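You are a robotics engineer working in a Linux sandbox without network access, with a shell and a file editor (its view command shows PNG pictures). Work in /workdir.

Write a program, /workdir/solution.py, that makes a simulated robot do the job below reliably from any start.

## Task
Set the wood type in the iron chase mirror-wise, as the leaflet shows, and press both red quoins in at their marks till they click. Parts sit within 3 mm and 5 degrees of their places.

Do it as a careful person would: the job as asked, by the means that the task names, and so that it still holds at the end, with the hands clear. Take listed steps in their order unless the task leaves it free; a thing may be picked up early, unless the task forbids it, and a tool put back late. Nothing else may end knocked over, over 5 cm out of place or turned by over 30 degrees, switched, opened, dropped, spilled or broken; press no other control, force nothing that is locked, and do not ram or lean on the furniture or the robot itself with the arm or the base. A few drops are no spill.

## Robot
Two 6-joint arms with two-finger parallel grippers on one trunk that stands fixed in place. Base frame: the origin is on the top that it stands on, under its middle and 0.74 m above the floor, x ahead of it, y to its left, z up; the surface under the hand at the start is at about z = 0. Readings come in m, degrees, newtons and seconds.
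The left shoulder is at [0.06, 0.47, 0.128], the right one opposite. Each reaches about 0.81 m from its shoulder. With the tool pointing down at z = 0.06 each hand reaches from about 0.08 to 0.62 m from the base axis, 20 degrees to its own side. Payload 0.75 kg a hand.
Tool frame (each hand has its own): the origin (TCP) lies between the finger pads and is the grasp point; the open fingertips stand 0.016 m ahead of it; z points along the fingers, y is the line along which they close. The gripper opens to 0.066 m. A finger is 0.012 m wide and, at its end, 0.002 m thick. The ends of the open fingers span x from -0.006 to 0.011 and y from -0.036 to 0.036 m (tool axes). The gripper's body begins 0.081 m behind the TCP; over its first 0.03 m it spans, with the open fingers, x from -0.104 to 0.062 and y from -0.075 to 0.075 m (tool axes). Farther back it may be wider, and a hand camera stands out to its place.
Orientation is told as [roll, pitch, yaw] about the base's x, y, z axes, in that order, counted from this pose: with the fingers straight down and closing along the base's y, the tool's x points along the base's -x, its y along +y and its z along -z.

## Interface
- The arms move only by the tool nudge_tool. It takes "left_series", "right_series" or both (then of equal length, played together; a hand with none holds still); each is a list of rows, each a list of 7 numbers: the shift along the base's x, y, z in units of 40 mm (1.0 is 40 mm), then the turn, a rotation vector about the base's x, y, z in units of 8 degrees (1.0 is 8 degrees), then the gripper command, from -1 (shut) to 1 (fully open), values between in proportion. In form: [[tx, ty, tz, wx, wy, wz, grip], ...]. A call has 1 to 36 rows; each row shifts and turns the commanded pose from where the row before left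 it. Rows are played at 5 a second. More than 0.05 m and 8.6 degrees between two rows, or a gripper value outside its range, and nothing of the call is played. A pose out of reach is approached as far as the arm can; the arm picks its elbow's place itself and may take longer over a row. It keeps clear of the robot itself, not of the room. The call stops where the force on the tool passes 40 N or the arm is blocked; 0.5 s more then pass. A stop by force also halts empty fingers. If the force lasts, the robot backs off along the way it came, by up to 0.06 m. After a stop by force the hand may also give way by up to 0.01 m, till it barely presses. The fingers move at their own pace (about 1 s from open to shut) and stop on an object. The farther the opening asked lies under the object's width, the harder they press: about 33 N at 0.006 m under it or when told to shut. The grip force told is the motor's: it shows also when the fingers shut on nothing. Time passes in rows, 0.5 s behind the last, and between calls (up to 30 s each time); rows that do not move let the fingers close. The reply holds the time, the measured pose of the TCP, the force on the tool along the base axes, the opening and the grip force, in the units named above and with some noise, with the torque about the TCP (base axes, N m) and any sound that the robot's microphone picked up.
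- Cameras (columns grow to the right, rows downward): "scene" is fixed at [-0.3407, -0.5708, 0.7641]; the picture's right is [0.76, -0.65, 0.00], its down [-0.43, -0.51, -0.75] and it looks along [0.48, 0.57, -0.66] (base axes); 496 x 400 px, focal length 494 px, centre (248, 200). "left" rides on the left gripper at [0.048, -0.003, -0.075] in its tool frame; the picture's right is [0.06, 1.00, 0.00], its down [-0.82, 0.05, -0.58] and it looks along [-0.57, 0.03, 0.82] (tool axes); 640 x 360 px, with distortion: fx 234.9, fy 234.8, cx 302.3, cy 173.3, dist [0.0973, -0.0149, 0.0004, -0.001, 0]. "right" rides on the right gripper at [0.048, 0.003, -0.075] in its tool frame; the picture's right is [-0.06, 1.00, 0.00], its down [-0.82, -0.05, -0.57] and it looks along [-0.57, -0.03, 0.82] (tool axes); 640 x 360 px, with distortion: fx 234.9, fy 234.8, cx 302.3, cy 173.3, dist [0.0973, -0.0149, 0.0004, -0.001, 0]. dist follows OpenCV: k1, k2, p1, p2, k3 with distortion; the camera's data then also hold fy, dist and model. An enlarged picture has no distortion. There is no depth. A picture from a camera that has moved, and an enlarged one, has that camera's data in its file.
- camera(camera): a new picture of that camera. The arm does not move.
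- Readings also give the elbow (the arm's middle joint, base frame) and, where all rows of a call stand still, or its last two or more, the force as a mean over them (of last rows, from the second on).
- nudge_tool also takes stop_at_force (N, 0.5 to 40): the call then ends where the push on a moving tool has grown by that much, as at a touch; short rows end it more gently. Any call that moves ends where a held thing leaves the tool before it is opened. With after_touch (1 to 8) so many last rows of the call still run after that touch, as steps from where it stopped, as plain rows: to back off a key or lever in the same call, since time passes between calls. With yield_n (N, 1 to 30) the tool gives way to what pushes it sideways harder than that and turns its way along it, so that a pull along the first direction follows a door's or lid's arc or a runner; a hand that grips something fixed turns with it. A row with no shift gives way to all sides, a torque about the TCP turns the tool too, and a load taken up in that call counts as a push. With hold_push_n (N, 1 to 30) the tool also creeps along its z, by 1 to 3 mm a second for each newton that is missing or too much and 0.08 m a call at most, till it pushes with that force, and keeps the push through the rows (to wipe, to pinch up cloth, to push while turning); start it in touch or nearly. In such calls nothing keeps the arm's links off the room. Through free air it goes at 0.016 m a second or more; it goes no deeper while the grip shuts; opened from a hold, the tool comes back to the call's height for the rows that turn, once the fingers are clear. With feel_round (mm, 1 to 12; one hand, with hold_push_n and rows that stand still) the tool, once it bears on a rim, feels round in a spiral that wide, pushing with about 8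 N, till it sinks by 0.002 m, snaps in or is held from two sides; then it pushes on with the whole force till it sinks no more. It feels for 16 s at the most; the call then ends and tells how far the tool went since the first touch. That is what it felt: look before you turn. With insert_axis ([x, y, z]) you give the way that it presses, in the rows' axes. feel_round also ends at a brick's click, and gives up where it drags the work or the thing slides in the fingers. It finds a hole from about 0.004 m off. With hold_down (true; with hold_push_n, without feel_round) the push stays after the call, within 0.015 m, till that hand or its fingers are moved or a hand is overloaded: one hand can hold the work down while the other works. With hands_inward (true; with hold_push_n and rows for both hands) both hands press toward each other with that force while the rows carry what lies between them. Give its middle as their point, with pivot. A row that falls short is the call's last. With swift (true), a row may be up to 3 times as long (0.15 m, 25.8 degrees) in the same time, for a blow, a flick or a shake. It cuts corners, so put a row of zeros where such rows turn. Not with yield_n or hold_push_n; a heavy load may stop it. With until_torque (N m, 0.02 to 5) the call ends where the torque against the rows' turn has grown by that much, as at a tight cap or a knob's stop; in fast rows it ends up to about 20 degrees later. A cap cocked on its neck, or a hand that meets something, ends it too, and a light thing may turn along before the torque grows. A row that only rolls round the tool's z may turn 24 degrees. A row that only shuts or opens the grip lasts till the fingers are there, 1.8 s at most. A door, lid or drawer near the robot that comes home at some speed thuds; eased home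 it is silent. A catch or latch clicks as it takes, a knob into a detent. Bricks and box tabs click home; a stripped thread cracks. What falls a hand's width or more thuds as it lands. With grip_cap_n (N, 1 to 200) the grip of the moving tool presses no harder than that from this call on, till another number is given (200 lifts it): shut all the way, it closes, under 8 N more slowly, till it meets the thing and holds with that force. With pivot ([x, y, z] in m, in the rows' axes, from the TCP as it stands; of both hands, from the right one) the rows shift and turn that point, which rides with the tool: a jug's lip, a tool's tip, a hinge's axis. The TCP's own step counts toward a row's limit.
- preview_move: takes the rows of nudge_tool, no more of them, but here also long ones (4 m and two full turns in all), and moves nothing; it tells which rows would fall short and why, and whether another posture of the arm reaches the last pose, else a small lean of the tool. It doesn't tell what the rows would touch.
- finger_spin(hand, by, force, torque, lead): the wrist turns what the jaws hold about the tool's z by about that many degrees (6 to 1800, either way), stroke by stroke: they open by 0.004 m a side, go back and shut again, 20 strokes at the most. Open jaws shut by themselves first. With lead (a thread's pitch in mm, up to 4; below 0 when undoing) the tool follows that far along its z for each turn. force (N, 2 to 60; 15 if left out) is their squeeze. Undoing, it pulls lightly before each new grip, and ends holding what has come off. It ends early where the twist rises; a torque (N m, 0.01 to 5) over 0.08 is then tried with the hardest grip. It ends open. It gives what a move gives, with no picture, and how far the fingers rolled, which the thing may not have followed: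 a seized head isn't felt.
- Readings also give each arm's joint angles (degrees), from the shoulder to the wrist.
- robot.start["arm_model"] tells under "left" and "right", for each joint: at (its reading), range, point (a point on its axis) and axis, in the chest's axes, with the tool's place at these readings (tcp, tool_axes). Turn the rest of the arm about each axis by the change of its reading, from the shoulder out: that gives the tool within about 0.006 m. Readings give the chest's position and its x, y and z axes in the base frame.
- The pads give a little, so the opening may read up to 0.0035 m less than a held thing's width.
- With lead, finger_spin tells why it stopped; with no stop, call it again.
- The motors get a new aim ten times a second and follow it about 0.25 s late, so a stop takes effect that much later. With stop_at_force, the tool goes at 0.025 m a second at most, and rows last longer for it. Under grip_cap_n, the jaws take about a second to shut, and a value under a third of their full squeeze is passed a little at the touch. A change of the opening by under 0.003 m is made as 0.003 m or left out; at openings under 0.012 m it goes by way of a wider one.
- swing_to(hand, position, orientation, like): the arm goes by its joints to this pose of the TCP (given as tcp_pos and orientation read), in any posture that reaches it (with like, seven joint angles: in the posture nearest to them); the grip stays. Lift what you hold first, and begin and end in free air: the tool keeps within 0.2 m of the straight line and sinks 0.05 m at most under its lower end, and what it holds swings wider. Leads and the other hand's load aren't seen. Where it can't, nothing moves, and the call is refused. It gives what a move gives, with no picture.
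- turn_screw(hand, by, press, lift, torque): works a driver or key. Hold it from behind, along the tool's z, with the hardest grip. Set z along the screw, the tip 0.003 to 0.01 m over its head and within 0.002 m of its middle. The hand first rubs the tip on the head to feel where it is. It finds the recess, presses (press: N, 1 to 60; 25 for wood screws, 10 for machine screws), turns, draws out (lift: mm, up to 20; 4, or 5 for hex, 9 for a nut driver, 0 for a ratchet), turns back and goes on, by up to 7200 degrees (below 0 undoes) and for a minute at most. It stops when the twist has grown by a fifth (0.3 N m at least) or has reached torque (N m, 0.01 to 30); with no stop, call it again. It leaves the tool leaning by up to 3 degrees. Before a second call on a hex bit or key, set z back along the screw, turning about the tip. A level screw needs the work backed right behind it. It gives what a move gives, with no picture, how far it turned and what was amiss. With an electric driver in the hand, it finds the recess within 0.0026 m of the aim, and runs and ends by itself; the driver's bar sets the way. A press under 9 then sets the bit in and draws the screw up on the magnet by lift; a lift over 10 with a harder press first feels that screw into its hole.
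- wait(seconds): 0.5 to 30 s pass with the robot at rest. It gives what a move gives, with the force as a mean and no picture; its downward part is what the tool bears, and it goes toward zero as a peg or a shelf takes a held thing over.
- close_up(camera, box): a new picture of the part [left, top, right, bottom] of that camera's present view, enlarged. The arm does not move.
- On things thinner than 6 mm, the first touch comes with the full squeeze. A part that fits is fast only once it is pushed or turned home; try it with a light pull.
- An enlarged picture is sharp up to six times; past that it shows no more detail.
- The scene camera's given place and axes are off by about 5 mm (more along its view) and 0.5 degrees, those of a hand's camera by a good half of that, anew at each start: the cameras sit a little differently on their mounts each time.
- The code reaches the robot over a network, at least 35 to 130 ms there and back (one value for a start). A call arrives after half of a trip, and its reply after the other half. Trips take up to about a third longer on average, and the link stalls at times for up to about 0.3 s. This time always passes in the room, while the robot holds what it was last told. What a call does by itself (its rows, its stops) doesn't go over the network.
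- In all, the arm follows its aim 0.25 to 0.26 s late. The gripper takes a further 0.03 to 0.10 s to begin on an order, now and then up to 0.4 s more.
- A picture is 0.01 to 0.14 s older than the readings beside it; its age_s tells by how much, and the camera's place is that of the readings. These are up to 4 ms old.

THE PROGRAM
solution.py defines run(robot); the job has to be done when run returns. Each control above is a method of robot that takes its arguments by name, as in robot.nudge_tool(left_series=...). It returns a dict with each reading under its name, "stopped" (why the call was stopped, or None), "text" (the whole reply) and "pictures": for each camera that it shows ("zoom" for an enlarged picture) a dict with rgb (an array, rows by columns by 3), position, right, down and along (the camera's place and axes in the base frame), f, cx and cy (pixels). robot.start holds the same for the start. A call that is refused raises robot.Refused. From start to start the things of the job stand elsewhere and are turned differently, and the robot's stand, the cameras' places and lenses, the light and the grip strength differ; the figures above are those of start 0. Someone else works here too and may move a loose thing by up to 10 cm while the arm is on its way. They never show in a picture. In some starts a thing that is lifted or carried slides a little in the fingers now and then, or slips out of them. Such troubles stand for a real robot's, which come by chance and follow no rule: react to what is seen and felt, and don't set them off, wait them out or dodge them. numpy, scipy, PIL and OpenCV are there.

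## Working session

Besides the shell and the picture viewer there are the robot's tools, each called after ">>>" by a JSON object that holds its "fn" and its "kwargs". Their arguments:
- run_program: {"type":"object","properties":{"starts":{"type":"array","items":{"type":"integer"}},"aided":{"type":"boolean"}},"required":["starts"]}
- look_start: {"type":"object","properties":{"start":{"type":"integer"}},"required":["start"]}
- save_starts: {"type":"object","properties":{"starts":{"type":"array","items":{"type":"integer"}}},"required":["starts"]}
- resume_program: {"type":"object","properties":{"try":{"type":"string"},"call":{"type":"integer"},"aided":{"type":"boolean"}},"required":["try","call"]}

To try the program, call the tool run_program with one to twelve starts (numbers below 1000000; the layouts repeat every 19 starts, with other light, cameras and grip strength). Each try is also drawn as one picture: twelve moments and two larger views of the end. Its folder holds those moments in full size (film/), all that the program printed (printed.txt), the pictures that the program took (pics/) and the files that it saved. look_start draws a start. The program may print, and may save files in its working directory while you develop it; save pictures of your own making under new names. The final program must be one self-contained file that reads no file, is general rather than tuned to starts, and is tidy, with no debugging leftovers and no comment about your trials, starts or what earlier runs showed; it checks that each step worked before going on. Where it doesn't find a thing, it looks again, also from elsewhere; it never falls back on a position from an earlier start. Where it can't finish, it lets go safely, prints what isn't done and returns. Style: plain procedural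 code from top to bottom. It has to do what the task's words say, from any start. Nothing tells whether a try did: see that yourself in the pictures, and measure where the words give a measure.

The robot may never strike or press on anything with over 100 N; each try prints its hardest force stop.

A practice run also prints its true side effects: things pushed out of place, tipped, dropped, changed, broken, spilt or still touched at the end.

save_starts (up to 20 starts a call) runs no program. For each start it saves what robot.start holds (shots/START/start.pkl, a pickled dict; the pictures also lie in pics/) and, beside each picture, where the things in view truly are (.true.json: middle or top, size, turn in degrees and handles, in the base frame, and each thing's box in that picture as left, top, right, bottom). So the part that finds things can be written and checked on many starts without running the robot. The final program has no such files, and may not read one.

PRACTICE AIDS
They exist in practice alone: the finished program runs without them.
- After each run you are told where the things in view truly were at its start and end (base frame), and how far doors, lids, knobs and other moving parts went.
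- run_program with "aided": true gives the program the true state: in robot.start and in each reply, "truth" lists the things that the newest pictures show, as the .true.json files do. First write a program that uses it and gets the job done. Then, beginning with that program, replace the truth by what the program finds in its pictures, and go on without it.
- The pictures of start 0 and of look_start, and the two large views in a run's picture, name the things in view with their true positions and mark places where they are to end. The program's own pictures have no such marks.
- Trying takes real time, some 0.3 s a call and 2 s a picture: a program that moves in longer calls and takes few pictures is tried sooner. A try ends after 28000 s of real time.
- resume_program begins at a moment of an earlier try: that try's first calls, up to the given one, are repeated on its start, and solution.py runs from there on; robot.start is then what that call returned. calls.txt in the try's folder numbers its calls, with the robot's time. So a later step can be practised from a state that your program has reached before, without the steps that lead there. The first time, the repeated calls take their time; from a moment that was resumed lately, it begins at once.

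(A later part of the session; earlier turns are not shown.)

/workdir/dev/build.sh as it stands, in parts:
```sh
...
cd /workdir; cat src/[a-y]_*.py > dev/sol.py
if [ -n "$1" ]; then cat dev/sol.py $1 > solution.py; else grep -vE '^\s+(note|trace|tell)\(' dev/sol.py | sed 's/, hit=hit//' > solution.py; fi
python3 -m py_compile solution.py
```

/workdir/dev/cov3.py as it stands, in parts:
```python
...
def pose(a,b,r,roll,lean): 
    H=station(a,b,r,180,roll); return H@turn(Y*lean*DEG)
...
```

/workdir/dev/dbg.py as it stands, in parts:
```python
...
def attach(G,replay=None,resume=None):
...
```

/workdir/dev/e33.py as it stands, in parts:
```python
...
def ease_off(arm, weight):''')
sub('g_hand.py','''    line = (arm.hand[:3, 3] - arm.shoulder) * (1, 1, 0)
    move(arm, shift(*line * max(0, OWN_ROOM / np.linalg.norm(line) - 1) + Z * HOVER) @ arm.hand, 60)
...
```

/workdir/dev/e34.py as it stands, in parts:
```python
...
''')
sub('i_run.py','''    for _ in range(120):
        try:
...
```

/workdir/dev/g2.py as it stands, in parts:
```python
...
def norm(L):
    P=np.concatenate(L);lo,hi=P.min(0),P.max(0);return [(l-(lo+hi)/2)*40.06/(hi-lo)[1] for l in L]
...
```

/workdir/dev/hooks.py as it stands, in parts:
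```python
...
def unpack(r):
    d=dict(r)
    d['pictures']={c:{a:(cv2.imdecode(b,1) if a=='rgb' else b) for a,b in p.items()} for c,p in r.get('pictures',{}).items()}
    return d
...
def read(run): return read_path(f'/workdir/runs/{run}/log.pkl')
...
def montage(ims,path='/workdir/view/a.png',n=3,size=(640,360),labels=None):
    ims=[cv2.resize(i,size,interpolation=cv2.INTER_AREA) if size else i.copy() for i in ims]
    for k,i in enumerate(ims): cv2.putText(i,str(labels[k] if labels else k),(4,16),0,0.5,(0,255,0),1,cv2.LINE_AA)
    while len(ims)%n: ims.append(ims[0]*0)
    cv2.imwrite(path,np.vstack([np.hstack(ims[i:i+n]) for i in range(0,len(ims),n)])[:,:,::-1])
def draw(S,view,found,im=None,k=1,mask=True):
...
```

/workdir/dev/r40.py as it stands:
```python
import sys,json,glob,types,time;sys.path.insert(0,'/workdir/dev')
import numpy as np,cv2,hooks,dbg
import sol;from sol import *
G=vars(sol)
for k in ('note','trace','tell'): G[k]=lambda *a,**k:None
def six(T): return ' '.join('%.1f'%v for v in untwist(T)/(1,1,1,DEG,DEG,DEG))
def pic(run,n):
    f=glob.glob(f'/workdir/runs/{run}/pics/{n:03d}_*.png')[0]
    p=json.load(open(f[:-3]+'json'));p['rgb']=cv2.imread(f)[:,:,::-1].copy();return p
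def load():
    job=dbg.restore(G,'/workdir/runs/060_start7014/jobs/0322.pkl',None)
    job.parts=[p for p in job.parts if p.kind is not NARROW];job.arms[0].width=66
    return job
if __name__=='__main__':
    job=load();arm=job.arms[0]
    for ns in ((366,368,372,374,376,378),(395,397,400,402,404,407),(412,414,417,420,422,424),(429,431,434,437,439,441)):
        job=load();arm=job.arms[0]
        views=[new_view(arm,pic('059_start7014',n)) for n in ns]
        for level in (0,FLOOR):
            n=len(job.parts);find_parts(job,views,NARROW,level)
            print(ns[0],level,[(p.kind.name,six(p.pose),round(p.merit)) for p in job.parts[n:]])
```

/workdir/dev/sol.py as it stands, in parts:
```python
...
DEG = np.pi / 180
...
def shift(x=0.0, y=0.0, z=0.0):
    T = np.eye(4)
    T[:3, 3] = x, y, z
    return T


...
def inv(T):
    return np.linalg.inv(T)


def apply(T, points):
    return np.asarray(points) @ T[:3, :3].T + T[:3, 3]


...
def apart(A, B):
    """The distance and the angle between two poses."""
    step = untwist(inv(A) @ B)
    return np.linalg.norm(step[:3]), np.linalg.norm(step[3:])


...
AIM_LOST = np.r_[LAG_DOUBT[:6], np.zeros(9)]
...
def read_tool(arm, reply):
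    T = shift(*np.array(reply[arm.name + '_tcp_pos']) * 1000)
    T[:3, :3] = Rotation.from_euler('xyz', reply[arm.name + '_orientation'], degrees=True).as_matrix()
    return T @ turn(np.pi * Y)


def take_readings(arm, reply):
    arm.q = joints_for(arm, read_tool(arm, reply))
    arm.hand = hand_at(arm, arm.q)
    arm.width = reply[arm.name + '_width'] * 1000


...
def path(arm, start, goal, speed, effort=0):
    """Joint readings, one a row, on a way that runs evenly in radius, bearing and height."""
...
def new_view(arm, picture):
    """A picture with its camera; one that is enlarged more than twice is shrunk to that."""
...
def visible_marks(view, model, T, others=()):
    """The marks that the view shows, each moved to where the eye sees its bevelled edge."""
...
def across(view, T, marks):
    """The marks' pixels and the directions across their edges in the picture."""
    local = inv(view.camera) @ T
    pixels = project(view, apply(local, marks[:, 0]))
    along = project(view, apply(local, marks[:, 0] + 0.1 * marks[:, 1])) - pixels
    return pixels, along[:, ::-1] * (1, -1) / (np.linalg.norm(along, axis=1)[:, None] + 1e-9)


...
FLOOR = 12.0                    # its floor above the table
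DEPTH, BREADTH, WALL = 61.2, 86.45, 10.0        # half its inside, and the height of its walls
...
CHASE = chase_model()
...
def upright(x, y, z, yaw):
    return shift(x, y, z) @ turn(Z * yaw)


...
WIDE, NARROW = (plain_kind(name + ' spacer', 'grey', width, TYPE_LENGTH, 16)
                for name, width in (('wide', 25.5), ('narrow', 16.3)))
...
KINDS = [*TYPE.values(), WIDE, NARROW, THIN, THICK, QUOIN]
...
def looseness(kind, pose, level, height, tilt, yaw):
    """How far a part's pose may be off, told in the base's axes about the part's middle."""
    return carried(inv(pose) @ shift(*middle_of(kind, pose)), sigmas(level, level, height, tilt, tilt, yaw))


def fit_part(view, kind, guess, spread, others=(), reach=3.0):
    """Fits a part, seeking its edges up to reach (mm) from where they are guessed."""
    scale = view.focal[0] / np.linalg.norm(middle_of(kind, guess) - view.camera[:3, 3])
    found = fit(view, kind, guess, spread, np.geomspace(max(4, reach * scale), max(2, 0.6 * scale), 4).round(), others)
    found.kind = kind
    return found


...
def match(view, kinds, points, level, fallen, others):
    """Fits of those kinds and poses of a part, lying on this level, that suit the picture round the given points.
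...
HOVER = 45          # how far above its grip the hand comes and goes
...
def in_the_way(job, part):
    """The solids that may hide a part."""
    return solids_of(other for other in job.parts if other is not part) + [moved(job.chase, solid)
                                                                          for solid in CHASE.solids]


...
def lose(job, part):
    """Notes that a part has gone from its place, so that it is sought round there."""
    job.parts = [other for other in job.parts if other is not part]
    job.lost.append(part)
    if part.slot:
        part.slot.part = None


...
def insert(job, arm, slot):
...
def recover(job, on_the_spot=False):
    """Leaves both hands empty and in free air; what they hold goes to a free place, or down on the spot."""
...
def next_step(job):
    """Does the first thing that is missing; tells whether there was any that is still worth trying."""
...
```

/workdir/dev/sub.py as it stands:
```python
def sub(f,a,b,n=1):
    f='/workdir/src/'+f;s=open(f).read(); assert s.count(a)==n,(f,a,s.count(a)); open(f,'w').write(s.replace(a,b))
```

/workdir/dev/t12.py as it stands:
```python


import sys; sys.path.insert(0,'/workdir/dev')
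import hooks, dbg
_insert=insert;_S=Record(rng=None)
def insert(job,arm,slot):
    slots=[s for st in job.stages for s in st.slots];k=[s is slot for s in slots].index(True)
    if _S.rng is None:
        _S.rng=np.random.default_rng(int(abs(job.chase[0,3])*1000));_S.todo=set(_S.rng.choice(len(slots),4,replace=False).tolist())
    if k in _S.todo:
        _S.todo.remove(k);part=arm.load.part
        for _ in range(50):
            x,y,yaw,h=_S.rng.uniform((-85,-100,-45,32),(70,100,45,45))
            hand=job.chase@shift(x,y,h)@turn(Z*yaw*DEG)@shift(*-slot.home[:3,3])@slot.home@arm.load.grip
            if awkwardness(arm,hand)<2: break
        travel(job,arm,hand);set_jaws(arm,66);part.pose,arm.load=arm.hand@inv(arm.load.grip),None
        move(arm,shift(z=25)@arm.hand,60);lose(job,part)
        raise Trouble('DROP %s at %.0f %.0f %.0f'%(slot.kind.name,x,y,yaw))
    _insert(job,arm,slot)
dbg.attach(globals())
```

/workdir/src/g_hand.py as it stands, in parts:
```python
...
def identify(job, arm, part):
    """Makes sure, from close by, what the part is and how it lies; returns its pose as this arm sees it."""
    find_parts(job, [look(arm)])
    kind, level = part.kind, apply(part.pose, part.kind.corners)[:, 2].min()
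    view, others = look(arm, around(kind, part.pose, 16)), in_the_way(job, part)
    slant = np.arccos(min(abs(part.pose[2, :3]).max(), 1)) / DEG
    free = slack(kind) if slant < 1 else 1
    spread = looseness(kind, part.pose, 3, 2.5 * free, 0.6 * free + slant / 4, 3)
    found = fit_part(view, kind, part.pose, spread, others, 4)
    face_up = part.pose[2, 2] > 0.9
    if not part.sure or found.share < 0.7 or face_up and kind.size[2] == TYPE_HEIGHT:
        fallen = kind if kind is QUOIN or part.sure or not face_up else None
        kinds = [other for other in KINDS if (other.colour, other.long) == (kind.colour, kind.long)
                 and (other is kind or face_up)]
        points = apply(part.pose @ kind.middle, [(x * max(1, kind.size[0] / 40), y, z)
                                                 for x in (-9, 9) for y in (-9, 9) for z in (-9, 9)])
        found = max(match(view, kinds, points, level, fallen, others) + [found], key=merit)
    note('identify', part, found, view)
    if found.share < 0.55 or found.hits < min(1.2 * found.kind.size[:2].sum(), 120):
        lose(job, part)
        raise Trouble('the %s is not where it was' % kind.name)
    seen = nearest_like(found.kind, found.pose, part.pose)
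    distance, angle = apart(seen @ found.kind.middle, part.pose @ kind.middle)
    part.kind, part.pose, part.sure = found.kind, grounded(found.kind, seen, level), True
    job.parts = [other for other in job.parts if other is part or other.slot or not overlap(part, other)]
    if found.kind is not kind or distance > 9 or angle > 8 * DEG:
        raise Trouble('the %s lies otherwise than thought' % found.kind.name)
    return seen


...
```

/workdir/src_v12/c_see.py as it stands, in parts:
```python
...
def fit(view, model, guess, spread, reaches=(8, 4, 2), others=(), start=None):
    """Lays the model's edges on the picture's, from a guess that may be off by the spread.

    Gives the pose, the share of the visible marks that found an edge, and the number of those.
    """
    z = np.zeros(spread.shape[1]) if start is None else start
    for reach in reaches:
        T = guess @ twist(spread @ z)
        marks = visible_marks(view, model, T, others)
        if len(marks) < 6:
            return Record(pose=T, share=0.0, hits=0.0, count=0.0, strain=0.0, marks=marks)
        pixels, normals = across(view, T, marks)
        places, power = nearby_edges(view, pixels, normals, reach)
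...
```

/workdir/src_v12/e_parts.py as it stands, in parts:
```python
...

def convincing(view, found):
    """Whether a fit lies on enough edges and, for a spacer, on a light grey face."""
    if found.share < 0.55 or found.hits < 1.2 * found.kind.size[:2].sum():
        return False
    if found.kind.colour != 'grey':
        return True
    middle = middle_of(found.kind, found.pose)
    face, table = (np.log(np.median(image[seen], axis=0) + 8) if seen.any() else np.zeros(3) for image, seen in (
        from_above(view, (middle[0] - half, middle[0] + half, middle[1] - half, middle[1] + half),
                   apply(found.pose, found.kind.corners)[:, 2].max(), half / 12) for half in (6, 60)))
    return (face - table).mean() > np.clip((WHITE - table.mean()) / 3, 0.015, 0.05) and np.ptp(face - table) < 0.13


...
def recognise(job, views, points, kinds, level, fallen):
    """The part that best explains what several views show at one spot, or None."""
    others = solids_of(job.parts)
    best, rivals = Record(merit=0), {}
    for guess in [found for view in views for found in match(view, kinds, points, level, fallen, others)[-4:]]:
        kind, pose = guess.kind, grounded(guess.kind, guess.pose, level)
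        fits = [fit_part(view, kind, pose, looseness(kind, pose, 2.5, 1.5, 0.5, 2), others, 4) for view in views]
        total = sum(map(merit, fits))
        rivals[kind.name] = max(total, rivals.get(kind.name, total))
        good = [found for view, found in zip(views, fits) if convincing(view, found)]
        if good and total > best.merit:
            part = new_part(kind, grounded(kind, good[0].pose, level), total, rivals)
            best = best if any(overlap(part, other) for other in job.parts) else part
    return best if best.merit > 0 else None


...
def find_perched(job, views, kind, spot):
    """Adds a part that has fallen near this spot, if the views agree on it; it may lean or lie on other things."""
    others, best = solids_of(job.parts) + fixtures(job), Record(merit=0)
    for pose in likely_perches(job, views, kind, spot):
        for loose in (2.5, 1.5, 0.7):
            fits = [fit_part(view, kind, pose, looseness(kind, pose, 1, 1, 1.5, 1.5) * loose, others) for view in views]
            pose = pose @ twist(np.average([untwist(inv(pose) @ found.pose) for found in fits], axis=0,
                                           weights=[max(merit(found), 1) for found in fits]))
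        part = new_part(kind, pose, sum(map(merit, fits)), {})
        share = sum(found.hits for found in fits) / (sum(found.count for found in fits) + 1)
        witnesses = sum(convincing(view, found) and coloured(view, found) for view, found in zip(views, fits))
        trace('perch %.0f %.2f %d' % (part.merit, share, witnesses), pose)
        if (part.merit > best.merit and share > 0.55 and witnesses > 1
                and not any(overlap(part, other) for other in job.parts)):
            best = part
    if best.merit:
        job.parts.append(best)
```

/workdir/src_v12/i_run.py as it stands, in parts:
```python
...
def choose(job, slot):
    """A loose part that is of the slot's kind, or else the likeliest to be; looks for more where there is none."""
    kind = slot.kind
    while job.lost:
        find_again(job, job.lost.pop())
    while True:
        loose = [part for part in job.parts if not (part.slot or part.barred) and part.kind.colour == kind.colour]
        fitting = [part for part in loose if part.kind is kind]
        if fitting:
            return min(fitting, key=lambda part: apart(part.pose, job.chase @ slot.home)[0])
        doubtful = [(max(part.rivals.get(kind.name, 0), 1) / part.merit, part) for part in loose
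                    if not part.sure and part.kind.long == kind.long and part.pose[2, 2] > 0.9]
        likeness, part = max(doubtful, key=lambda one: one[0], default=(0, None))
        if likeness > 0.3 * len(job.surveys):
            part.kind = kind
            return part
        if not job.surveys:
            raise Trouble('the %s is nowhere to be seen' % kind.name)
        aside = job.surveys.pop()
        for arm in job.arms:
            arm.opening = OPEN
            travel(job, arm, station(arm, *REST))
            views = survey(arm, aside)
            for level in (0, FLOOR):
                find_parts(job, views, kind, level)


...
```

```bash
cd /workdir && for r in 040_start4054 041_start4054 042_start4054 043_start4102 043_start4103 043_start4104 043_start4106 044_start4104 044_start4105 044_start4111; do echo "== $r"; grep -A22 -E 'DROP.*spacer|spacer has slipped' runs/$r/dbg.txt | grep -E 'spacer' | cut -c1-130 | head -8; done; cat > dev/r41.py <<'E'
import sys,pickle,glob;sys.path.insert(0,'/workdir/dev')
from r40 import *
def cases(run):
    out=[]
    with open(f'/workdir/runs/{run}/cases.pkl','rb') as f:
        while True:
            try: out.append(pickle.load(f))
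            except Exception: return out
if __name__=='__main__':
  for d in sorted(glob.glob('/workdir/runs/0[45]*_start*')):
    run=d.split('/')[-1]
    try: b=pickle.load(open(d+'/bearings.pkl','rb'));cs=cases(run)
    except Exception: continue
    for c in cs:
        if c['what']=='identify' and 'spacer' in c['kind']:
            p=(inv(b['chase'])@c['pose'])[:3,3]
            if abs(p[0])<115 and abs(p[1])<155: print(run,c['n'],c['kind'],round(c['share'],2),p.round())
E
python3 dev/r41.py
```

```text
== 040_start4054
== 041_start4054
== 042_start4054
== 043_start4102
[172] !! Trouble: DROP wide spacer at 42 53 11
[187]     place wide spacer share 0.34 n 207 strain 1.5 | 39.5 36.3 0.0 0.0 -0.0 -86.3
[190]     place wide spacer share 0.31 n 156 strain 5.7 | 37.8 35.8 0.1 0.1 -0.1 -89.9
[190]     place wide spacer share 0.52 n 108 strain 9.3 | 37.5 41.7 -0.1 -0.0 0.0 -93.3
[496] !! Trouble: DROP narrow spacer at 55 -1 33
[509] narrow spacer 292.8 49.5 36.7 -1.5 0.5 122.9 left cost 0.3 grip 0.0 0.0 7.5 0.0 0.0 180.0  t 1172
[512]     identify narrow spacer share 0.94 n 190 strain 0.2 | 293.2 50.2 37.0 -0.4 -0.9 -57.2
[514]     second narrow spacer share 0.90 n 190 strain 0.1 | 293.3 50.4 37.0 -0.4 -1.0 -57.1
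== 043_start4103
[345] !! Trouble: DROP narrow spacer at 34 -6 34
[359] narrow spacer 324.4 -8.7 35.6 0.0 -1.3 128.4 left cost 1.2 grip 0.0 0.0 7.9 -15.7 0.0 179.3  t 788
[363]     identify narrow spacer share 0.88 n 190 strain 1.4 | 324.3 -7.8 35.3 -0.5 0.2 128.1
[365]     second narrow spacer share 0.86 n 156 strain 0.7 | 324.1 -7.9 34.6 -0.2 -0.5 -51.8
[369]     grip narrow spacer share 0.92 n 134 strain 0.7 | moved -0.7 0.0 -0.7 -0.0 0.7 -0.1 | grip -0.5 0.0 8.1 14.7 -0.0 -179.3 
[371]     grip narrow spacer share 0.85 n 134 strain 0.3 | moved 0.0 -0.0 0.0 -0.1 0.8 -0.1 | grip -0.4 -0.0 8.1 13.5 -0.1 -179.3 
== 043_start4104
[369] !! Trouble: DROP narrow spacer at -35 -24 -23
[383] narrow spacer 233.9 -35.5 24.0 -13.8 90.0 32.2 left cost 17.7 grip 0.0 0.0 8.0 93.3 -0.0 -153.9 via 354.2 320.8 0.0 0.0 0.0 
[387]     identify narrow spacer share 0.86 n 116 strain 0.4 | 232.7 -36.4 23.8 -13.0 89.2 31.8
[389]     second narrow spacer share 0.81 n 116 strain 0.2 | 232.4 -36.4 23.5 -13.0 89.2 31.8
[393]     grip narrow spacer share 0.83 n 159 strain 1.4 | moved 0.9 -0.2 -2.1 0.0 -15.6 0.5 | grip -2.5 -0.2 10.2 -113.3 -0.4 139
[396]     grip narrow spacer share 0.71 n 163 strain 2.4 | moved 0.0 0.0 -6.1 -0.2 -5.3 -0.2 | grip -8.5 -0.2 11.0 -119.5 0.1 134.
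[401] narrow spacer 353.1 320.3 0.0 0.0 0.0 79.8 left cost 0.0 grip 0.0 0.0 7.5 0.0 0.0 180.0  t 885
[404]     identify narrow spacer share 0.95 n 190 strain 4.2 | 352.6 322.7 -0.8 0.4 -0.5 84.6
== 043_start4106
[174] !! Trouble: DROP wide spacer at -78 19 -19
[187] wide spacer 131.4 96.5 0.0 -0.2 -0.1 -109.4 left cost 0.0 grip 0.0 0.0 7.5 0.0 0.0 180.0  t 521
[190]     identify narrow spacer share 0.97 n 190 strain 1.9 | 130.3 96.2 -0.8 -0.1 -0.0 70.5
[190] !! Trouble: the narrow spacer lies otherwise than thought
[267] wide spacer 328.0 -73.7 12.2 0.1 0.5 -89.4 right cost 11.3 grip -0.0 0.0 9.1 0.0 -0.4 0.0 via 148.9 -74.1 0.0 -0.0 -0.0 -108
[270]     identify wide spacer share 0.49 n 148 strain 0.4 | 329.0 -75.2 12.1 0.1 0.5 -89.8
[270] !! Trouble: the wide spacer is not where it was
== 044_start4104
[179] !! Trouble: DROP wide spacer at -58 -40 -35
[193] wide spacer 236.8 -32.9 17.5 -15.0 8.1 -136.8 right cost 6.4 grip 0.0 0.0 8.0 0.0 0.0 0.0 via 144.1 -69.5 0.0 0.0 0.0 154.4 
[196]     identify wide spacer share 0.91 n 210 strain 0.3 | 236.6 -33.5 17.6 -17.1 6.4 -137.0
[198]     second wide spacer share 0.89 n 209 strain 0.1 | 236.7 -33.5 17.5 -17.2 6.4 -137.0
[203]     grip wide spacer share 0.89 n 165 strain 2.3 | moved -0.8 -0.1 -0.7 -0.4 -0.4 -0.6 | grip 0.8 0.1 8.4 0.4 0.6 0.6 w 41.3
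[206]     grip wide spacer share 0.92 n 163 strain 0.3 | moved -0.0 0.0 0.1 -0.2 -0.7 -0.1 | grip 0.8 0.0 8.3 0.6 1.3 0.7 w 41.3
[212] wide spacer 144.1 -71.7 0.0 0.0 0.0 154.4 left cost 0.0 grip 0.0 0.0 7.5 0.0 0.0 180.0  t 804
[216]     identify wide spacer share 0.88 n 210 strain 0.9 | 142.4 -73.8 -0.4 -0.2 -0.0 154.8
== 044_start4105
[151] !! Trouble: DROP wide spacer at -82 1 -42
[240] wide spacer 175.3 22.3 0.1 0.4 -0.1 -162.7 left cost 0.5 grip 0.0 0.0 7.5 0.0 0.0 180.0  t 833
[243]     identify wide spacer share 0.62 n 70 strain 0.9 | 168.1 9.9 -0.5 0.0 0.0 -70.1
[243] !! Trouble: the wide spacer is not where it was
== 044_start4111
[453] !! Trouble: DROP narrow spacer at -82 -27 34
[467] narrow spacer 158.7 -24.8 1.0 0.9 -1.2 82.5 left cost 1.0 grip 0.0 0.0 7.5 0.0 0.0 180.0  t 1296
[471]     identify narrow spacer share 0.96 n 190 strain 0.8 | 157.4 -24.4 -0.6 0.1 -0.1 -97.5
[473]     second narrow spacer share 0.95 n 190 strain 0.1 | 157.3 -24.3 -0.5 0.0 -0.2 -97.5
[478]     grip narrow spacer share 0.93 n 141 strain 0.1 | moved -0.1 0.0 -0.5 -0.1 0.0 0.0 | grip 0.6 0.0 7.6 -0.2 0.1 180.0 w 41
[480]     grip narrow spacer share 0.82 n 140 strain 0.1 | moved 0.1 -0.0 0.2 -0.1 0.4 -0.0 | grip 0.7 0.0 7.4 0.4 0.3 180.0 w 41.
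043_start4102 206 wide spacer 0.9 [37.  9.  0.]
043_start4102 224 narrow spacer 0.55 [-41. -77.   0.]
043_start4102 512 narrow spacer 0.94 [55.  0. 25.]
043_start4103 363 narrow spacer 0.88 [35. -6. 23.]
043_start4104 387 narrow spacer 0.86 [-50. -38.  12.]
043_start4106 270 wide spacer 0.49 [ 41. -75.   0.]
043_start4106 291 narrow spacer 0.15 [-96.  23. -13.]
043_start4106 388 narrow spacer 0.2 [-99.   6. -12.]
044_start4104 196 wide spacer 0.91 [-46. -35.   6.]
044_start4105 343 narrow spacer 0.32 [-90.  26. -12.]
047_start5014 324 narrow spacer 0.44 [-89. -30. -12.]
049_start6002 329 narrow spacer 0.46 [-89. -30. -13.]
050_start6014 144 narrow spacer 0.37 [-89. -34. -13.]
```

```bash
cd /workdir && grep -n 'hit=hit' src/*.py && cat > dev/r42.py <<'E'
import sys,pickle,glob;sys.path.insert(0,'/workdir/dev')
from r41 import *
def own(job,view,found,tol=2.0):
    pixels,normals=across(view,found.pose,found.marks)
    theirs,crossing=across(view,job.chase,visible_marks(view,CHASE,job.chase))
    scale=view.focal[0]/np.linalg.norm(found.pose[:3,3]-view.camera[:3,3])
    near=np.linalg.norm(pixels[:,None]-theirs,axis=2)<(tol+0.5)*scale
    free=~(near&(abs(normals@crossing.T)>0.985)).any(1)
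    clear=np.where((found.marks[:,2:]@found.pose[2,:3]).max(1)<0.7,0.2,1)*free
    return 'share %.2f hits %.0f | own %.2f hits %.0f of %.0f'%(found.share,found.hits,found.hit@clear/(clear.sum()+1e-9),found.hit@clear,clear.sum())
if __name__=='__main__':
    job=load();arm=job.arms[0];ims=[]
    for n in (381,384,410,427,444,453,461,470,479,485,493):
        view=new_view(arm,pic('059_start7014',n));others=in_the_way(job,None)
        hand=view.hand@shift(z=-HOVER-8);best=None
        for level in (0,FLOOR,FLOOR+WALL):
            pts=apply(hand,[(x,y,z) for x in(-9,9) for y in(-9,9) for z in(-9,9)])
            f=max(match(view,[NARROW],pts,level,NARROW,others),key=merit)
            print(n,level,six(inv(job.chase)@f.pose),own(job,view,f))
            if best is None or f.share>best.share: best=f
        ims.append(hooks.draw(sol,view,best,k=640/view.rgb.shape[1],mask=False))
    hooks.montage(ims,n=4,size=(480,270))
    for run,ns in (('043_start4102',(206,224,512)),('043_start4103',(363,)),('043_start4104',(387,)),('043_start4106',(270,)),('044_start4104',(196,))):
        L=hooks.read(run);b=pickle.load(open(f'/workdir/runs/{run}/bearings.pkl','rb'));job.chase=b['chase']
        for c in cases(run):
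            if c['what']=='identify' and c['n'] in ns:
                a=next(a for a in job.arms if a.name==c['arm']);a.mount=c['mount'];a.width=c['width']
                view=new_view(a,list(hooks.unpack(L[c['n']][2])['pictures'].values())[0]);view.camera,view.hand=c['camera'],c['hand']
                k=next(k for k in KINDS if k.name==c['kind'])
                f=fit_part(view,k,c['pose'],looseness(k,c['pose'],1,1,.5,1),c['others'],2)
                print(run,c['n'],own(job,view,f))
        del L
E
python3 dev/r42.py
```

```text
src/c_see.py:216:                  count=clear.sum(), strain=z @ z, marks=marks, hit=hit)
381 0 -46.2 95.6 -12.2 0.0 0.0 -89.7 share 0.62 hits 27 | own 0.42 hits 1 of 2
381 12.0 -54.2 86.8 6.4 -69.6 69.1 69.7 share 0.69 hits 82 | own 0.05 hits 2 of 33
381 22.0 -36.7 102.8 9.0 69.1 69.4 -69.1 share 0.59 hits 71 | own 0.06 hits 2 of 34
384 0 -43.7 103.3 -3.7 69.0 69.5 -69.0 share 0.63 hits 28 | own 0.11 hits 0 of 2
384 12.0 -41.1 103.4 6.1 69.3 69.3 -69.2 share 0.70 hits 84 | own 0.06 hits 2 of 35
384 22.0 -38.6 103.5 9.5 69.4 69.2 -69.3 share 0.60 hits 73 | own 0.07 hits 3 of 34
410 0 -60.5 75.1 9.0 69.3 69.7 69.5 share 0.36 hits 27 | own 0.09 hits 5 of 53
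410 12.0 -52.9 67.6 -0.3 -0.0 0.0 -0.0 share 0.57 hits 55 | own 0.04 hits 2 of 41
410 22.0 -51.6 66.0 10.1 0.0 0.1 -0.0 share 0.43 hits 38 | own 0.07 hits 4 of 53
427 0 -44.9 90.0 -12.1 0.0 0.0 107.1 share 0.30 hits 11 | own 0.30 hits 11 of 38
427 12.0 -40.6 80.4 -1.9 0.1 0.0 -90.5 share 0.50 hits 59 | own 0.18 hits 11 of 61
427 22.0 -59.4 71.2 18.0 -1.9 90.0 1.9 share 0.41 hits 39 | own 0.01 hits 1 of 42
444 0 -57.7 82.9 -4.0 -69.7 69.0 69.7 share 0.81 hits 15 | own 0.58 hits 1 of 2
444 12.0 -56.6 89.6 5.4 -69.2 69.1 69.4 share 0.66 hits 81 | own 0.11 hits 4 of 38
444 22.0 -55.6 111.9 18.0 67.4 70.1 -67.6 share 0.43 hits 57 | own 0.18 hits 8 of 44
453 0 -62.6 120.6 -6.4 68.9 69.2 -69.2 share 0.68 hits 89 | own 0.16 hits 5 of 29
453 12.0 -60.5 117.9 -0.1 -0.1 -0.2 91.3 share 0.59 hits 77 | own 0.20 hits 7 of 33
453 22.0 -59.5 128.5 14.5 69.4 69.1 -68.9 share 0.74 hits 96 | own 0.23 hits 8 of 35
461 0 -61.6 122.9 -2.5 69.5 69.6 -69.0 share 0.75 hits 98 | own 0.20 hits 6 of 32
461 12.0 -60.7 126.1 4.7 69.2 69.2 -69.2 share 0.76 hits 100 | own 0.23 hits 7 of 32
461 22.0 -55.4 104.5 11.0 0.0 -0.0 90.0 share 0.72 hits 62 | own 0.23 hits 6 of 28
470 0 -61.7 106.2 -3.7 -71.0 68.4 70.7 share 0.59 hits 77 | own 0.50 hits 31 of 62
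470 12.0 -61.6 122.5 5.1 69.2 69.0 -69.5 share 0.74 hits 97 | own 0.22 hits 6 of 28
470 22.0 -60.2 124.9 12.8 69.3 68.9 -69.6 share 0.73 hits 96 | own 0.14 hits 4 of 26
479 0 -61.7 103.3 -3.8 -69.4 69.3 69.4 share 0.71 hits 84 | own 0.07 hits 2 of 22
479 12.0 -60.7 110.0 -2.1 -0.0 -0.0 -89.9 share 0.76 hits 91 | own 0.06 hits 1 of 24
479 22.0 -59.5 109.3 5.2 -0.1 -0.0 -87.9 share 0.48 hits 59 | own 0.15 hits 5 of 30
485 0 -52.4 110.9 -12.1 0.0 -0.0 90.0 share 0.60 hits 43 | own 0.05 hits 2 of 30
485 12.0 -51.5 101.7 4.7 -69.6 69.1 69.5 share 0.54 hits 64 | own 0.06 hits 2 of 33
485 22.0 -55.1 101.7 12.8 68.6 69.6 -68.8 share 0.62 hits 72 | own 0.01 hits 0 of 30
493 0 -49.4 119.5 -4.7 69.3 69.2 -69.4 share 0.75 hits 82 | own 0.25 hits 8 of 32
493 12.0 -56.8 102.1 4.4 -69.4 69.3 69.3 share 0.64 hits 75 | own 0.07 hits 2 of 33
493 22.0 -51.5 100.8 16.3 -69.3 69.3 69.3 share 0.39 hits 48 | own 0.15 hits 12 of 80
043_start4102 206 share 0.92 hits 131 | own 0.92 hits 131 of 142
043_start4102 224 share 0.55 hits 66 | own 0.34 hits 26 of 79
043_start4102 512 share 0.94 hits 122 | own 0.94 hits 122 of 131
043_start4103 363 share 0.90 hits 117 | own 0.90 hits 117 of 131
043_start4104 387 share 0.86 hits 100 | own 0.86 hits 100 of 116
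043_start4106 270 share 0.49 hits 68 | own 0.04 hits 3 of 71
044_start4104 196 share 0.91 hits 137 | own 0.91 hits 137 of 151
```

View /workdir/view/a.png

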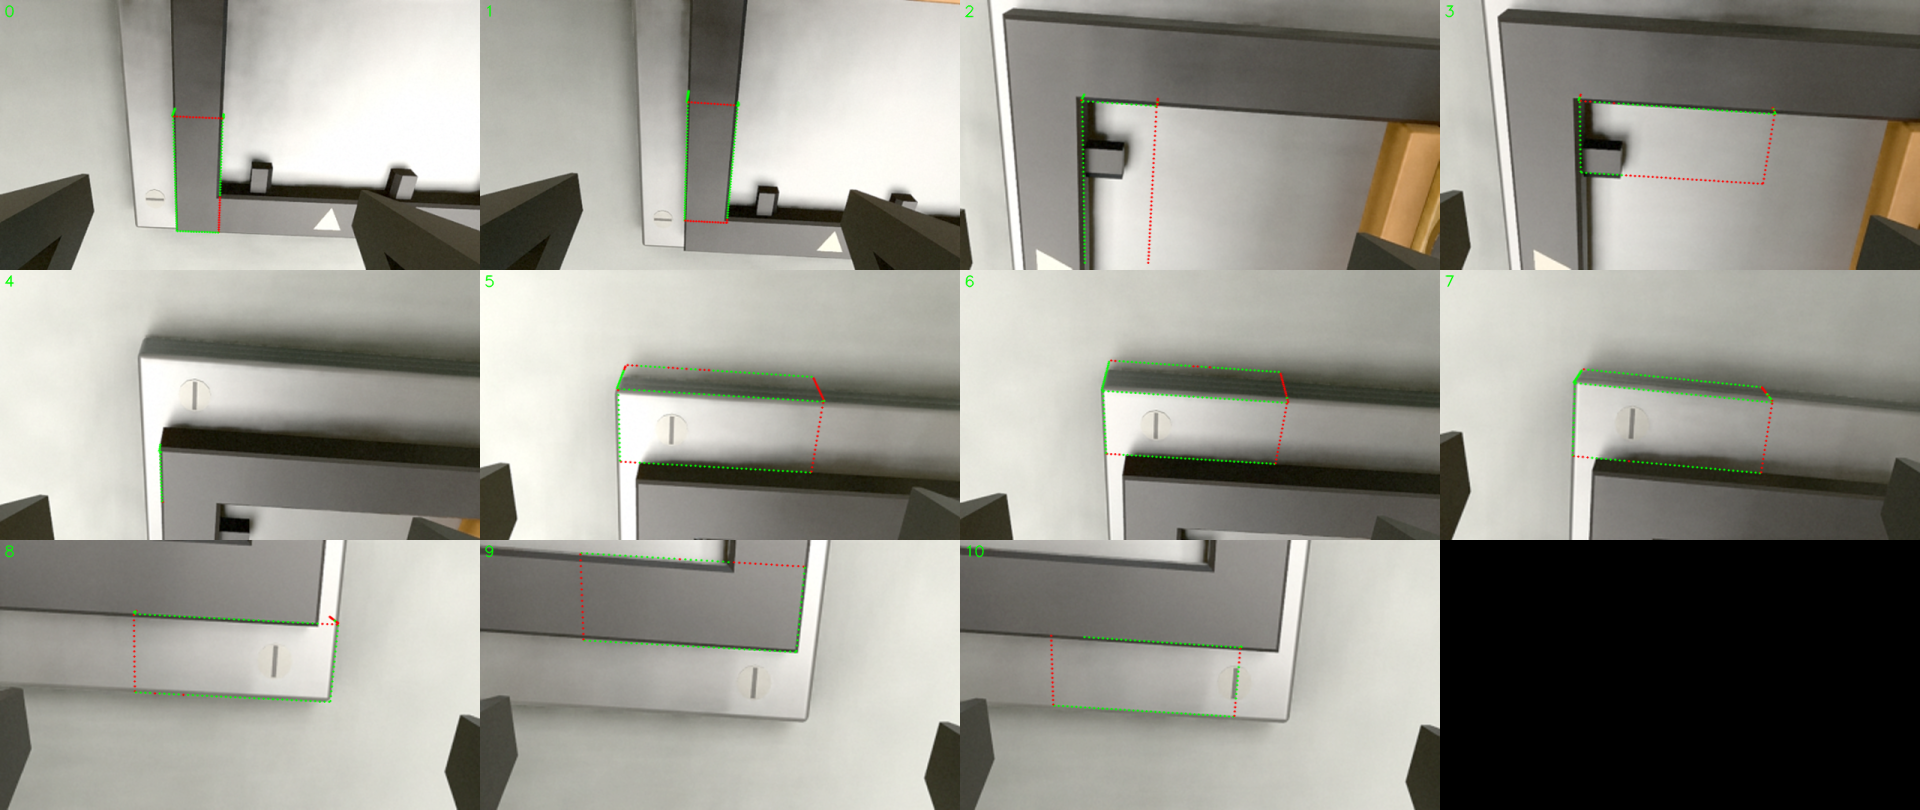

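```bash
cd /workdir && python3 - <<'E'
import sys;sys.path.insert(0,'dev')
from sub import sub
sub('c_see.py', """    Gives the pose, the share of the visible marks that found an edge, and the number of those.
""", """    Gives the pose, the visible marks, which of them found an edge, and the share and the number of those.
""")
sub('c_see.py', "count=clear.sum(), strain=z @ z, marks=marks, hit=hit)", "count=clear.sum(), strain=z @ z, marks=marks, hit=hit, clear=clear)")
sub('e_parts.py', '''def convincing(view, found):
    """Whether a fit lies on enough edges and, for a spacer, on a light grey face."""
    if found.share < 0.55 or found.hits < 1.2 * found.kind.size[:2].sum():
        return False
''', '''def borrowed(job, view, found):
    """Whether the fit of a spacer rests on the edges of the chase, which is as grey, and not on edges of its own."""
    pixels, normals = across(view, found.pose, found.marks)
    theirs, their_normals = across(view, job.chase, visible_marks(view, CHASE, job.chase))
    scale = view.focal[0] / np.linalg.norm(found.pose[:3, 3] - view.camera[:3, 3])
    shared = (np.linalg.norm(pixels[:, None] - theirs, axis=2) < 2.5 * scale) & (abs(normals @ their_normals.T) > 0.985)
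    own = found.clear * ~shared.any(1)
    return found.kind.colour == 'grey' and found.hit @ own < 0.5 * own.sum() + 3


def convincing(job, view, found):
    """Whether a fit lies on enough edges and, for a spacer, on a light grey face."""
    if found.share < 0.55 or found.hits < 1.2 * found.kind.size[:2].sum() or borrowed(job, view, found):
        return False
''')
sub('e_parts.py', "if convincing(view, found)]", "if convincing(job, view, found)]")
sub('e_parts.py', "sum(convincing(view, found) and", "sum(convincing(job, view, found) and")
sub('g_hand.py', "found.hits < min(1.2 * found.kind.size[:2].sum(), 120):", "found.hits < min(1.2 * found.kind.size[:2].sum(), 120) or borrowed(job, view, found):")
sub('i_run.py', """        if fitting:
            return min(fitting, key=lambda part: apart(""", """        if fitting and kind.colour == 'grey':
            return max(fitting, key=lambda part: (part.sure, part.merit))
        if fitting:
            return min(fitting, key=lambda part: apart(""")
sub('i_run.py', '''    """A loose part that is of the slot's kind, or else the likeliest to be; looks for more where there is none."""
''', '''    """A loose part that is of the slot's kind, or else the likeliest to be; looks for more where there is none.

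    Of two like parts it is the nearer; of a spacer there is only one, so it is the one that was seen best.
    """
''')
E
sed -i "s# | sed 's/, hit=hit//'##" dev/build.sh; cat dev/build.sh; dev/build.sh dev/t4.py; awk 'length>120{print FILENAME": "FNR}' src/*.py; grep -n 'convincing(' src/*.py; python3 dev/r40.py; ls dev/e3*.py; head -30 dev/e34.py
```

```text
#!/bin/bash
# build.sh [tail file]: joins the sources; with a tail file the result is a development build
cd /workdir; cat src/[a-y]_*.py > dev/sol.py
if [ -n "$1" ]; then cat dev/sol.py $1 > solution.py; else grep -vE '^\s+(note|trace|tell)\(' dev/sol.py > solution.py; fi
python3 -m py_compile solution.py
src/e_parts.py:264:def convincing(job, view, found):
src/e_parts.py:291:        good = [found for view, found in zip(views, fits) if convincing(job, view, found)]
src/e_parts.py:391:        witnesses = sum(convincing(job, view, found) and coloured(view, found) for view, found in zip(views, fits))
366 0 [('narrow spacer', '381.7 260.6 0.1 0.5 0.1 -160.0', 217)]
366 12.0 []
395 0 [('narrow spacer', '382.6 260.7 0.1 0.3 0.2 -160.2', 205)]
395 12.0 []
412 0 [('narrow spacer', '382.7 260.4 0.1 0.5 0.1 -160.7', 203)]
412 12.0 []
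429 0 [('narrow spacer', '382.9 260.8 0.0 0.5 0.1 -160.7', 200)]
429 12.0 []
dev/e30.py
dev/e31.py
dev/e32.py
dev/e33.py
dev/e34.py
import sys; sys.path.insert(0,'dev')
from sub import sub
sub('b_arm.py','force=np.zeros(3), sounds=sounds, load=None)','force=np.zeros(3), sounds=sounds, load=None, setbacks=0)')
sub('f_plan.py','''FINGER_POINTS = ''','''DETOURS = (None, (480, 25), (400, 25), (320, 25), (400, 80), (280, 80), (480, 40, 18), (360, 80, 18))
FINGER_POINTS = ''')
sub('f_plan.py','def route(job, arm, goal):','def route(job, arm, goal, detours):')
sub('f_plan.py','''    for detour in (None, (480, 25), (400, 25), (320, 25), (400, 80), (280, 80), (480, 40, 18), (360, 80, 18)):''','''    for detour in detours:''')
sub('f_plan.py','''    for stop in route(job, arm, goal):
        move(arm, stop, 120 if arm.load else 200)
''','''    """Takes the hand to the goal through free air; after a way that has failed, by a wider one."""
    stops = route(job, arm, goal, DETOURS[arm.setbacks % len(DETOURS):])
    arm.setbacks += 1
    for stop in stops:
        move(arm, stop, 120 if arm.load else 200)
    arm.setbacks = 0
''')
sub('i_run.py','''    for _ in range(120):
        try:
            recover(job)
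''','''    attempts = 0
    for _ in range(120):
        try:
            attempts += 1
            recover(job, on_the_spot=attempts > 5)
            attempts = 0
''')
s=open('dev/dbg.py').read().replace("    return job\ndef attach","    for a in job.arms: a.setbacks=getattr(a,'setbacks',0)\n    return job\ndef attach");open('dev/dbg.py','w').write(s)
```

```bash
cd /workdir && python3 - <<'E'
import sys;sys.path.insert(0,'dev')
from sub import sub
sub('e_parts.py', '''    pixels, normals = across(view, found.pose, found.marks)
    theirs,''', '''    if found.kind.colour != 'grey':
        return False
    pixels, normals = across(view, found.pose, found.marks)
    theirs,''')
sub('e_parts.py', "return found.kind.colour == 'grey' and found.hit @ own", "return found.hit @ own")
sub('e_parts.py', '"""Whether the fit of a spacer rests on the edges of the chase, which is as grey, and not on edges of its own."""', '"""Whether a fit is of a spacer and rests not on edges of its own but on those of the chase, which is as grey."""')
E
cat > dev/t16.py <<'E'


import sys; sys.path.insert(0,'/workdir/dev')
import hooks, dbg
def after_resume(job):
    for arm in job.arms:
        take_readings(arm, arm.robot.start);arm.aim=read_tool(arm,arm.robot.start);arm.doubt+=np.diag(AIM_LOST);arm.force=np.zeros(3)
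    part=next(p for p in job.parts if p.kind is NARROW);part.sure=True
    part.pose=job.arms[0].hand@shift(z=-8);lose(job,part)
    for _ in range(4):
        try:
            recover(job)
            if not next_step(job): break
        except Trouble: pass
dbg.attach(globals(), resume=lambda robot: '/workdir/runs/060_start7014/jobs/0322.pkl')
E
dev/build.sh dev/t16.py; awk 'length>120{print FILENAME": "FNR}' src/*.py; python3 - <<'E'
import sys;sys.path.insert(0,'/workdir/dev')
from r40 import *
job=load();view=new_view(job.arms[0],pic('059_start7014',354))
p=upright(397,295,0,-141*DEG);f=fit_part(view,NARROW,p,looseness(NARROW,p,3,2,.5,3),(),4)
print(len(visible_marks(view,CHASE,job.chase)),f.share,borrowed(job,view,f))
E
```

```text
0 0.9526545859069265 False
```

>>> {"fn": "resume_program", "kwargs": {"try": "059_start7014", "call": 320}}

```text
start 7014: the program ran to its end; ended at 830 s after 112 calls; force stops 0; side effects: none; picture: runs/061_start7014/film.png
truly, at the start (base frame, m): letter p block middle [0.402, 0.0, 0.012], turned -167.0 degrees; letter o block middle [0.256, -0.187, 0.012], turned 82.0 degrees; letter t block middle [0.029, -0.251, 0.012], turned 1.0 degrees; letter s block middle [0.258, 0.451, 0.012], turned -44.0 degrees; wide spacer middle [0.34, 0.256, 0.008], turned 25.0 degrees; ampersand block middle [0.467, -0.056, 0.012], turned 140.0 degrees; thin reglet middle [0.169, 0.196, 0.008], turned -144.0 degrees; letter p block middle [0.043, 0.31, 0.012], turned -30.0 degrees; letter r block middle [0.526, -0.254, 0.012], turned -118.0 degrees; letter i block middle [0.132, -0.018, 0.012], turned 99.0 degrees; letter n block middle [0.046, -0.161, 0.012], turned -178.0 degrees; letter t block middle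 [0.345, 0.19, 0.012], turned 0.0 degrees; letter s block middle [0.299, -0.292, 0.012], turned 43.0 degrees; narrow spacer middle [0.397, 0.294, 0.008], turned -141.0 degrees; thick reglet middle [0.383, -0.261, 0.008], turned 84.0 degrees; wedge quoin middle [0.438, 0.173, 0.008], turned 149.0 degrees
truly, at the end (base frame, m): letter p block middle [0.325, -0.072, 0.024], turned -90.0 degrees; letter o block middle [0.325, -0.042, 0.024], turned 90.0 degrees; letter t block middle [0.267, 0.031, 0.024], turned -90.0 degrees; letter s block middle [0.266, 0.057, 0.024], turned -90.0 degrees; wide spacer middle [0.325, 0.037, 0.02], turned -90.0 degrees; ampersand block middle [0.325, 0.068, 0.024], turned -90.0 degrees; thin reglet middle [0.3, 0.0, 0.02], turned 90.0 degrees; letter p block middle [0.043, 0.31, 0.012], turned -30.0 degrees; letter r block middle [0.526, -0.254, 0.012], turned -118.0 degrees; letter i block middle [0.132, -0.018, 0.012], turned 99.0 degrees; letter n block middle [0.265, 0.002, 0.024], turned -90.0 degrees; letter t block middle [0.325, -0.014, 0.024], turned -90.0 degrees; letter s block middle [0.325, 0.011, 0.024], turned -90.0 degrees; narrow spacer middle [0.266, 0.078, 0.02], turned 90.0 degrees; thick reglet middle [0.383, -0.261, 0.008], turned 84.0 degrees; wedge quoin middle [0.438, 0.173, 0.008], turned 149.0 degrees
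```

```bash
cd /workdir && sed -e 's/_S.todo=set(_S.rng.choice(len(slots),4,replace=False).tolist())/_S.todo={1,7}/' -e 's/uniform((-85,-100,-45,32),(70,100,45,45))/uniform((-85,-30,-35,32),(50,125,35,45))/' dev/t12.py > dev/t17.py && dev/build.sh dev/t17.py && tail -16 solution.py
```

```text
_insert=insert;_S=Record(rng=None)
def insert(job,arm,slot):
    slots=[s for st in job.stages for s in st.slots];k=[s is slot for s in slots].index(True)
    if _S.rng is None:
        _S.rng=np.random.default_rng(int(abs(job.chase[0,3])*1000));_S.todo={1,7}
    if k in _S.todo:
        _S.todo.remove(k);part=arm.load.part
        for _ in range(50):
            x,y,yaw,h=_S.rng.uniform((-85,-30,-35,32),(50,125,35,45))
            hand=job.chase@shift(x,y,h)@turn(Z*yaw*DEG)@shift(*-slot.home[:3,3])@slot.home@arm.load.grip
            if awkwardness(arm,hand)<2: break
        travel(job,arm,hand);set_jaws(arm,66);part.pose,arm.load=arm.hand@inv(arm.load.grip),None
        move(arm,shift(z=25)@arm.hand,60);lose(job,part)
        raise Trouble('DROP %s at %.0f %.0f %.0f'%(slot.kind.name,x,y,yaw))
    _insert(job,arm,slot)
dbg.attach(globals())
```

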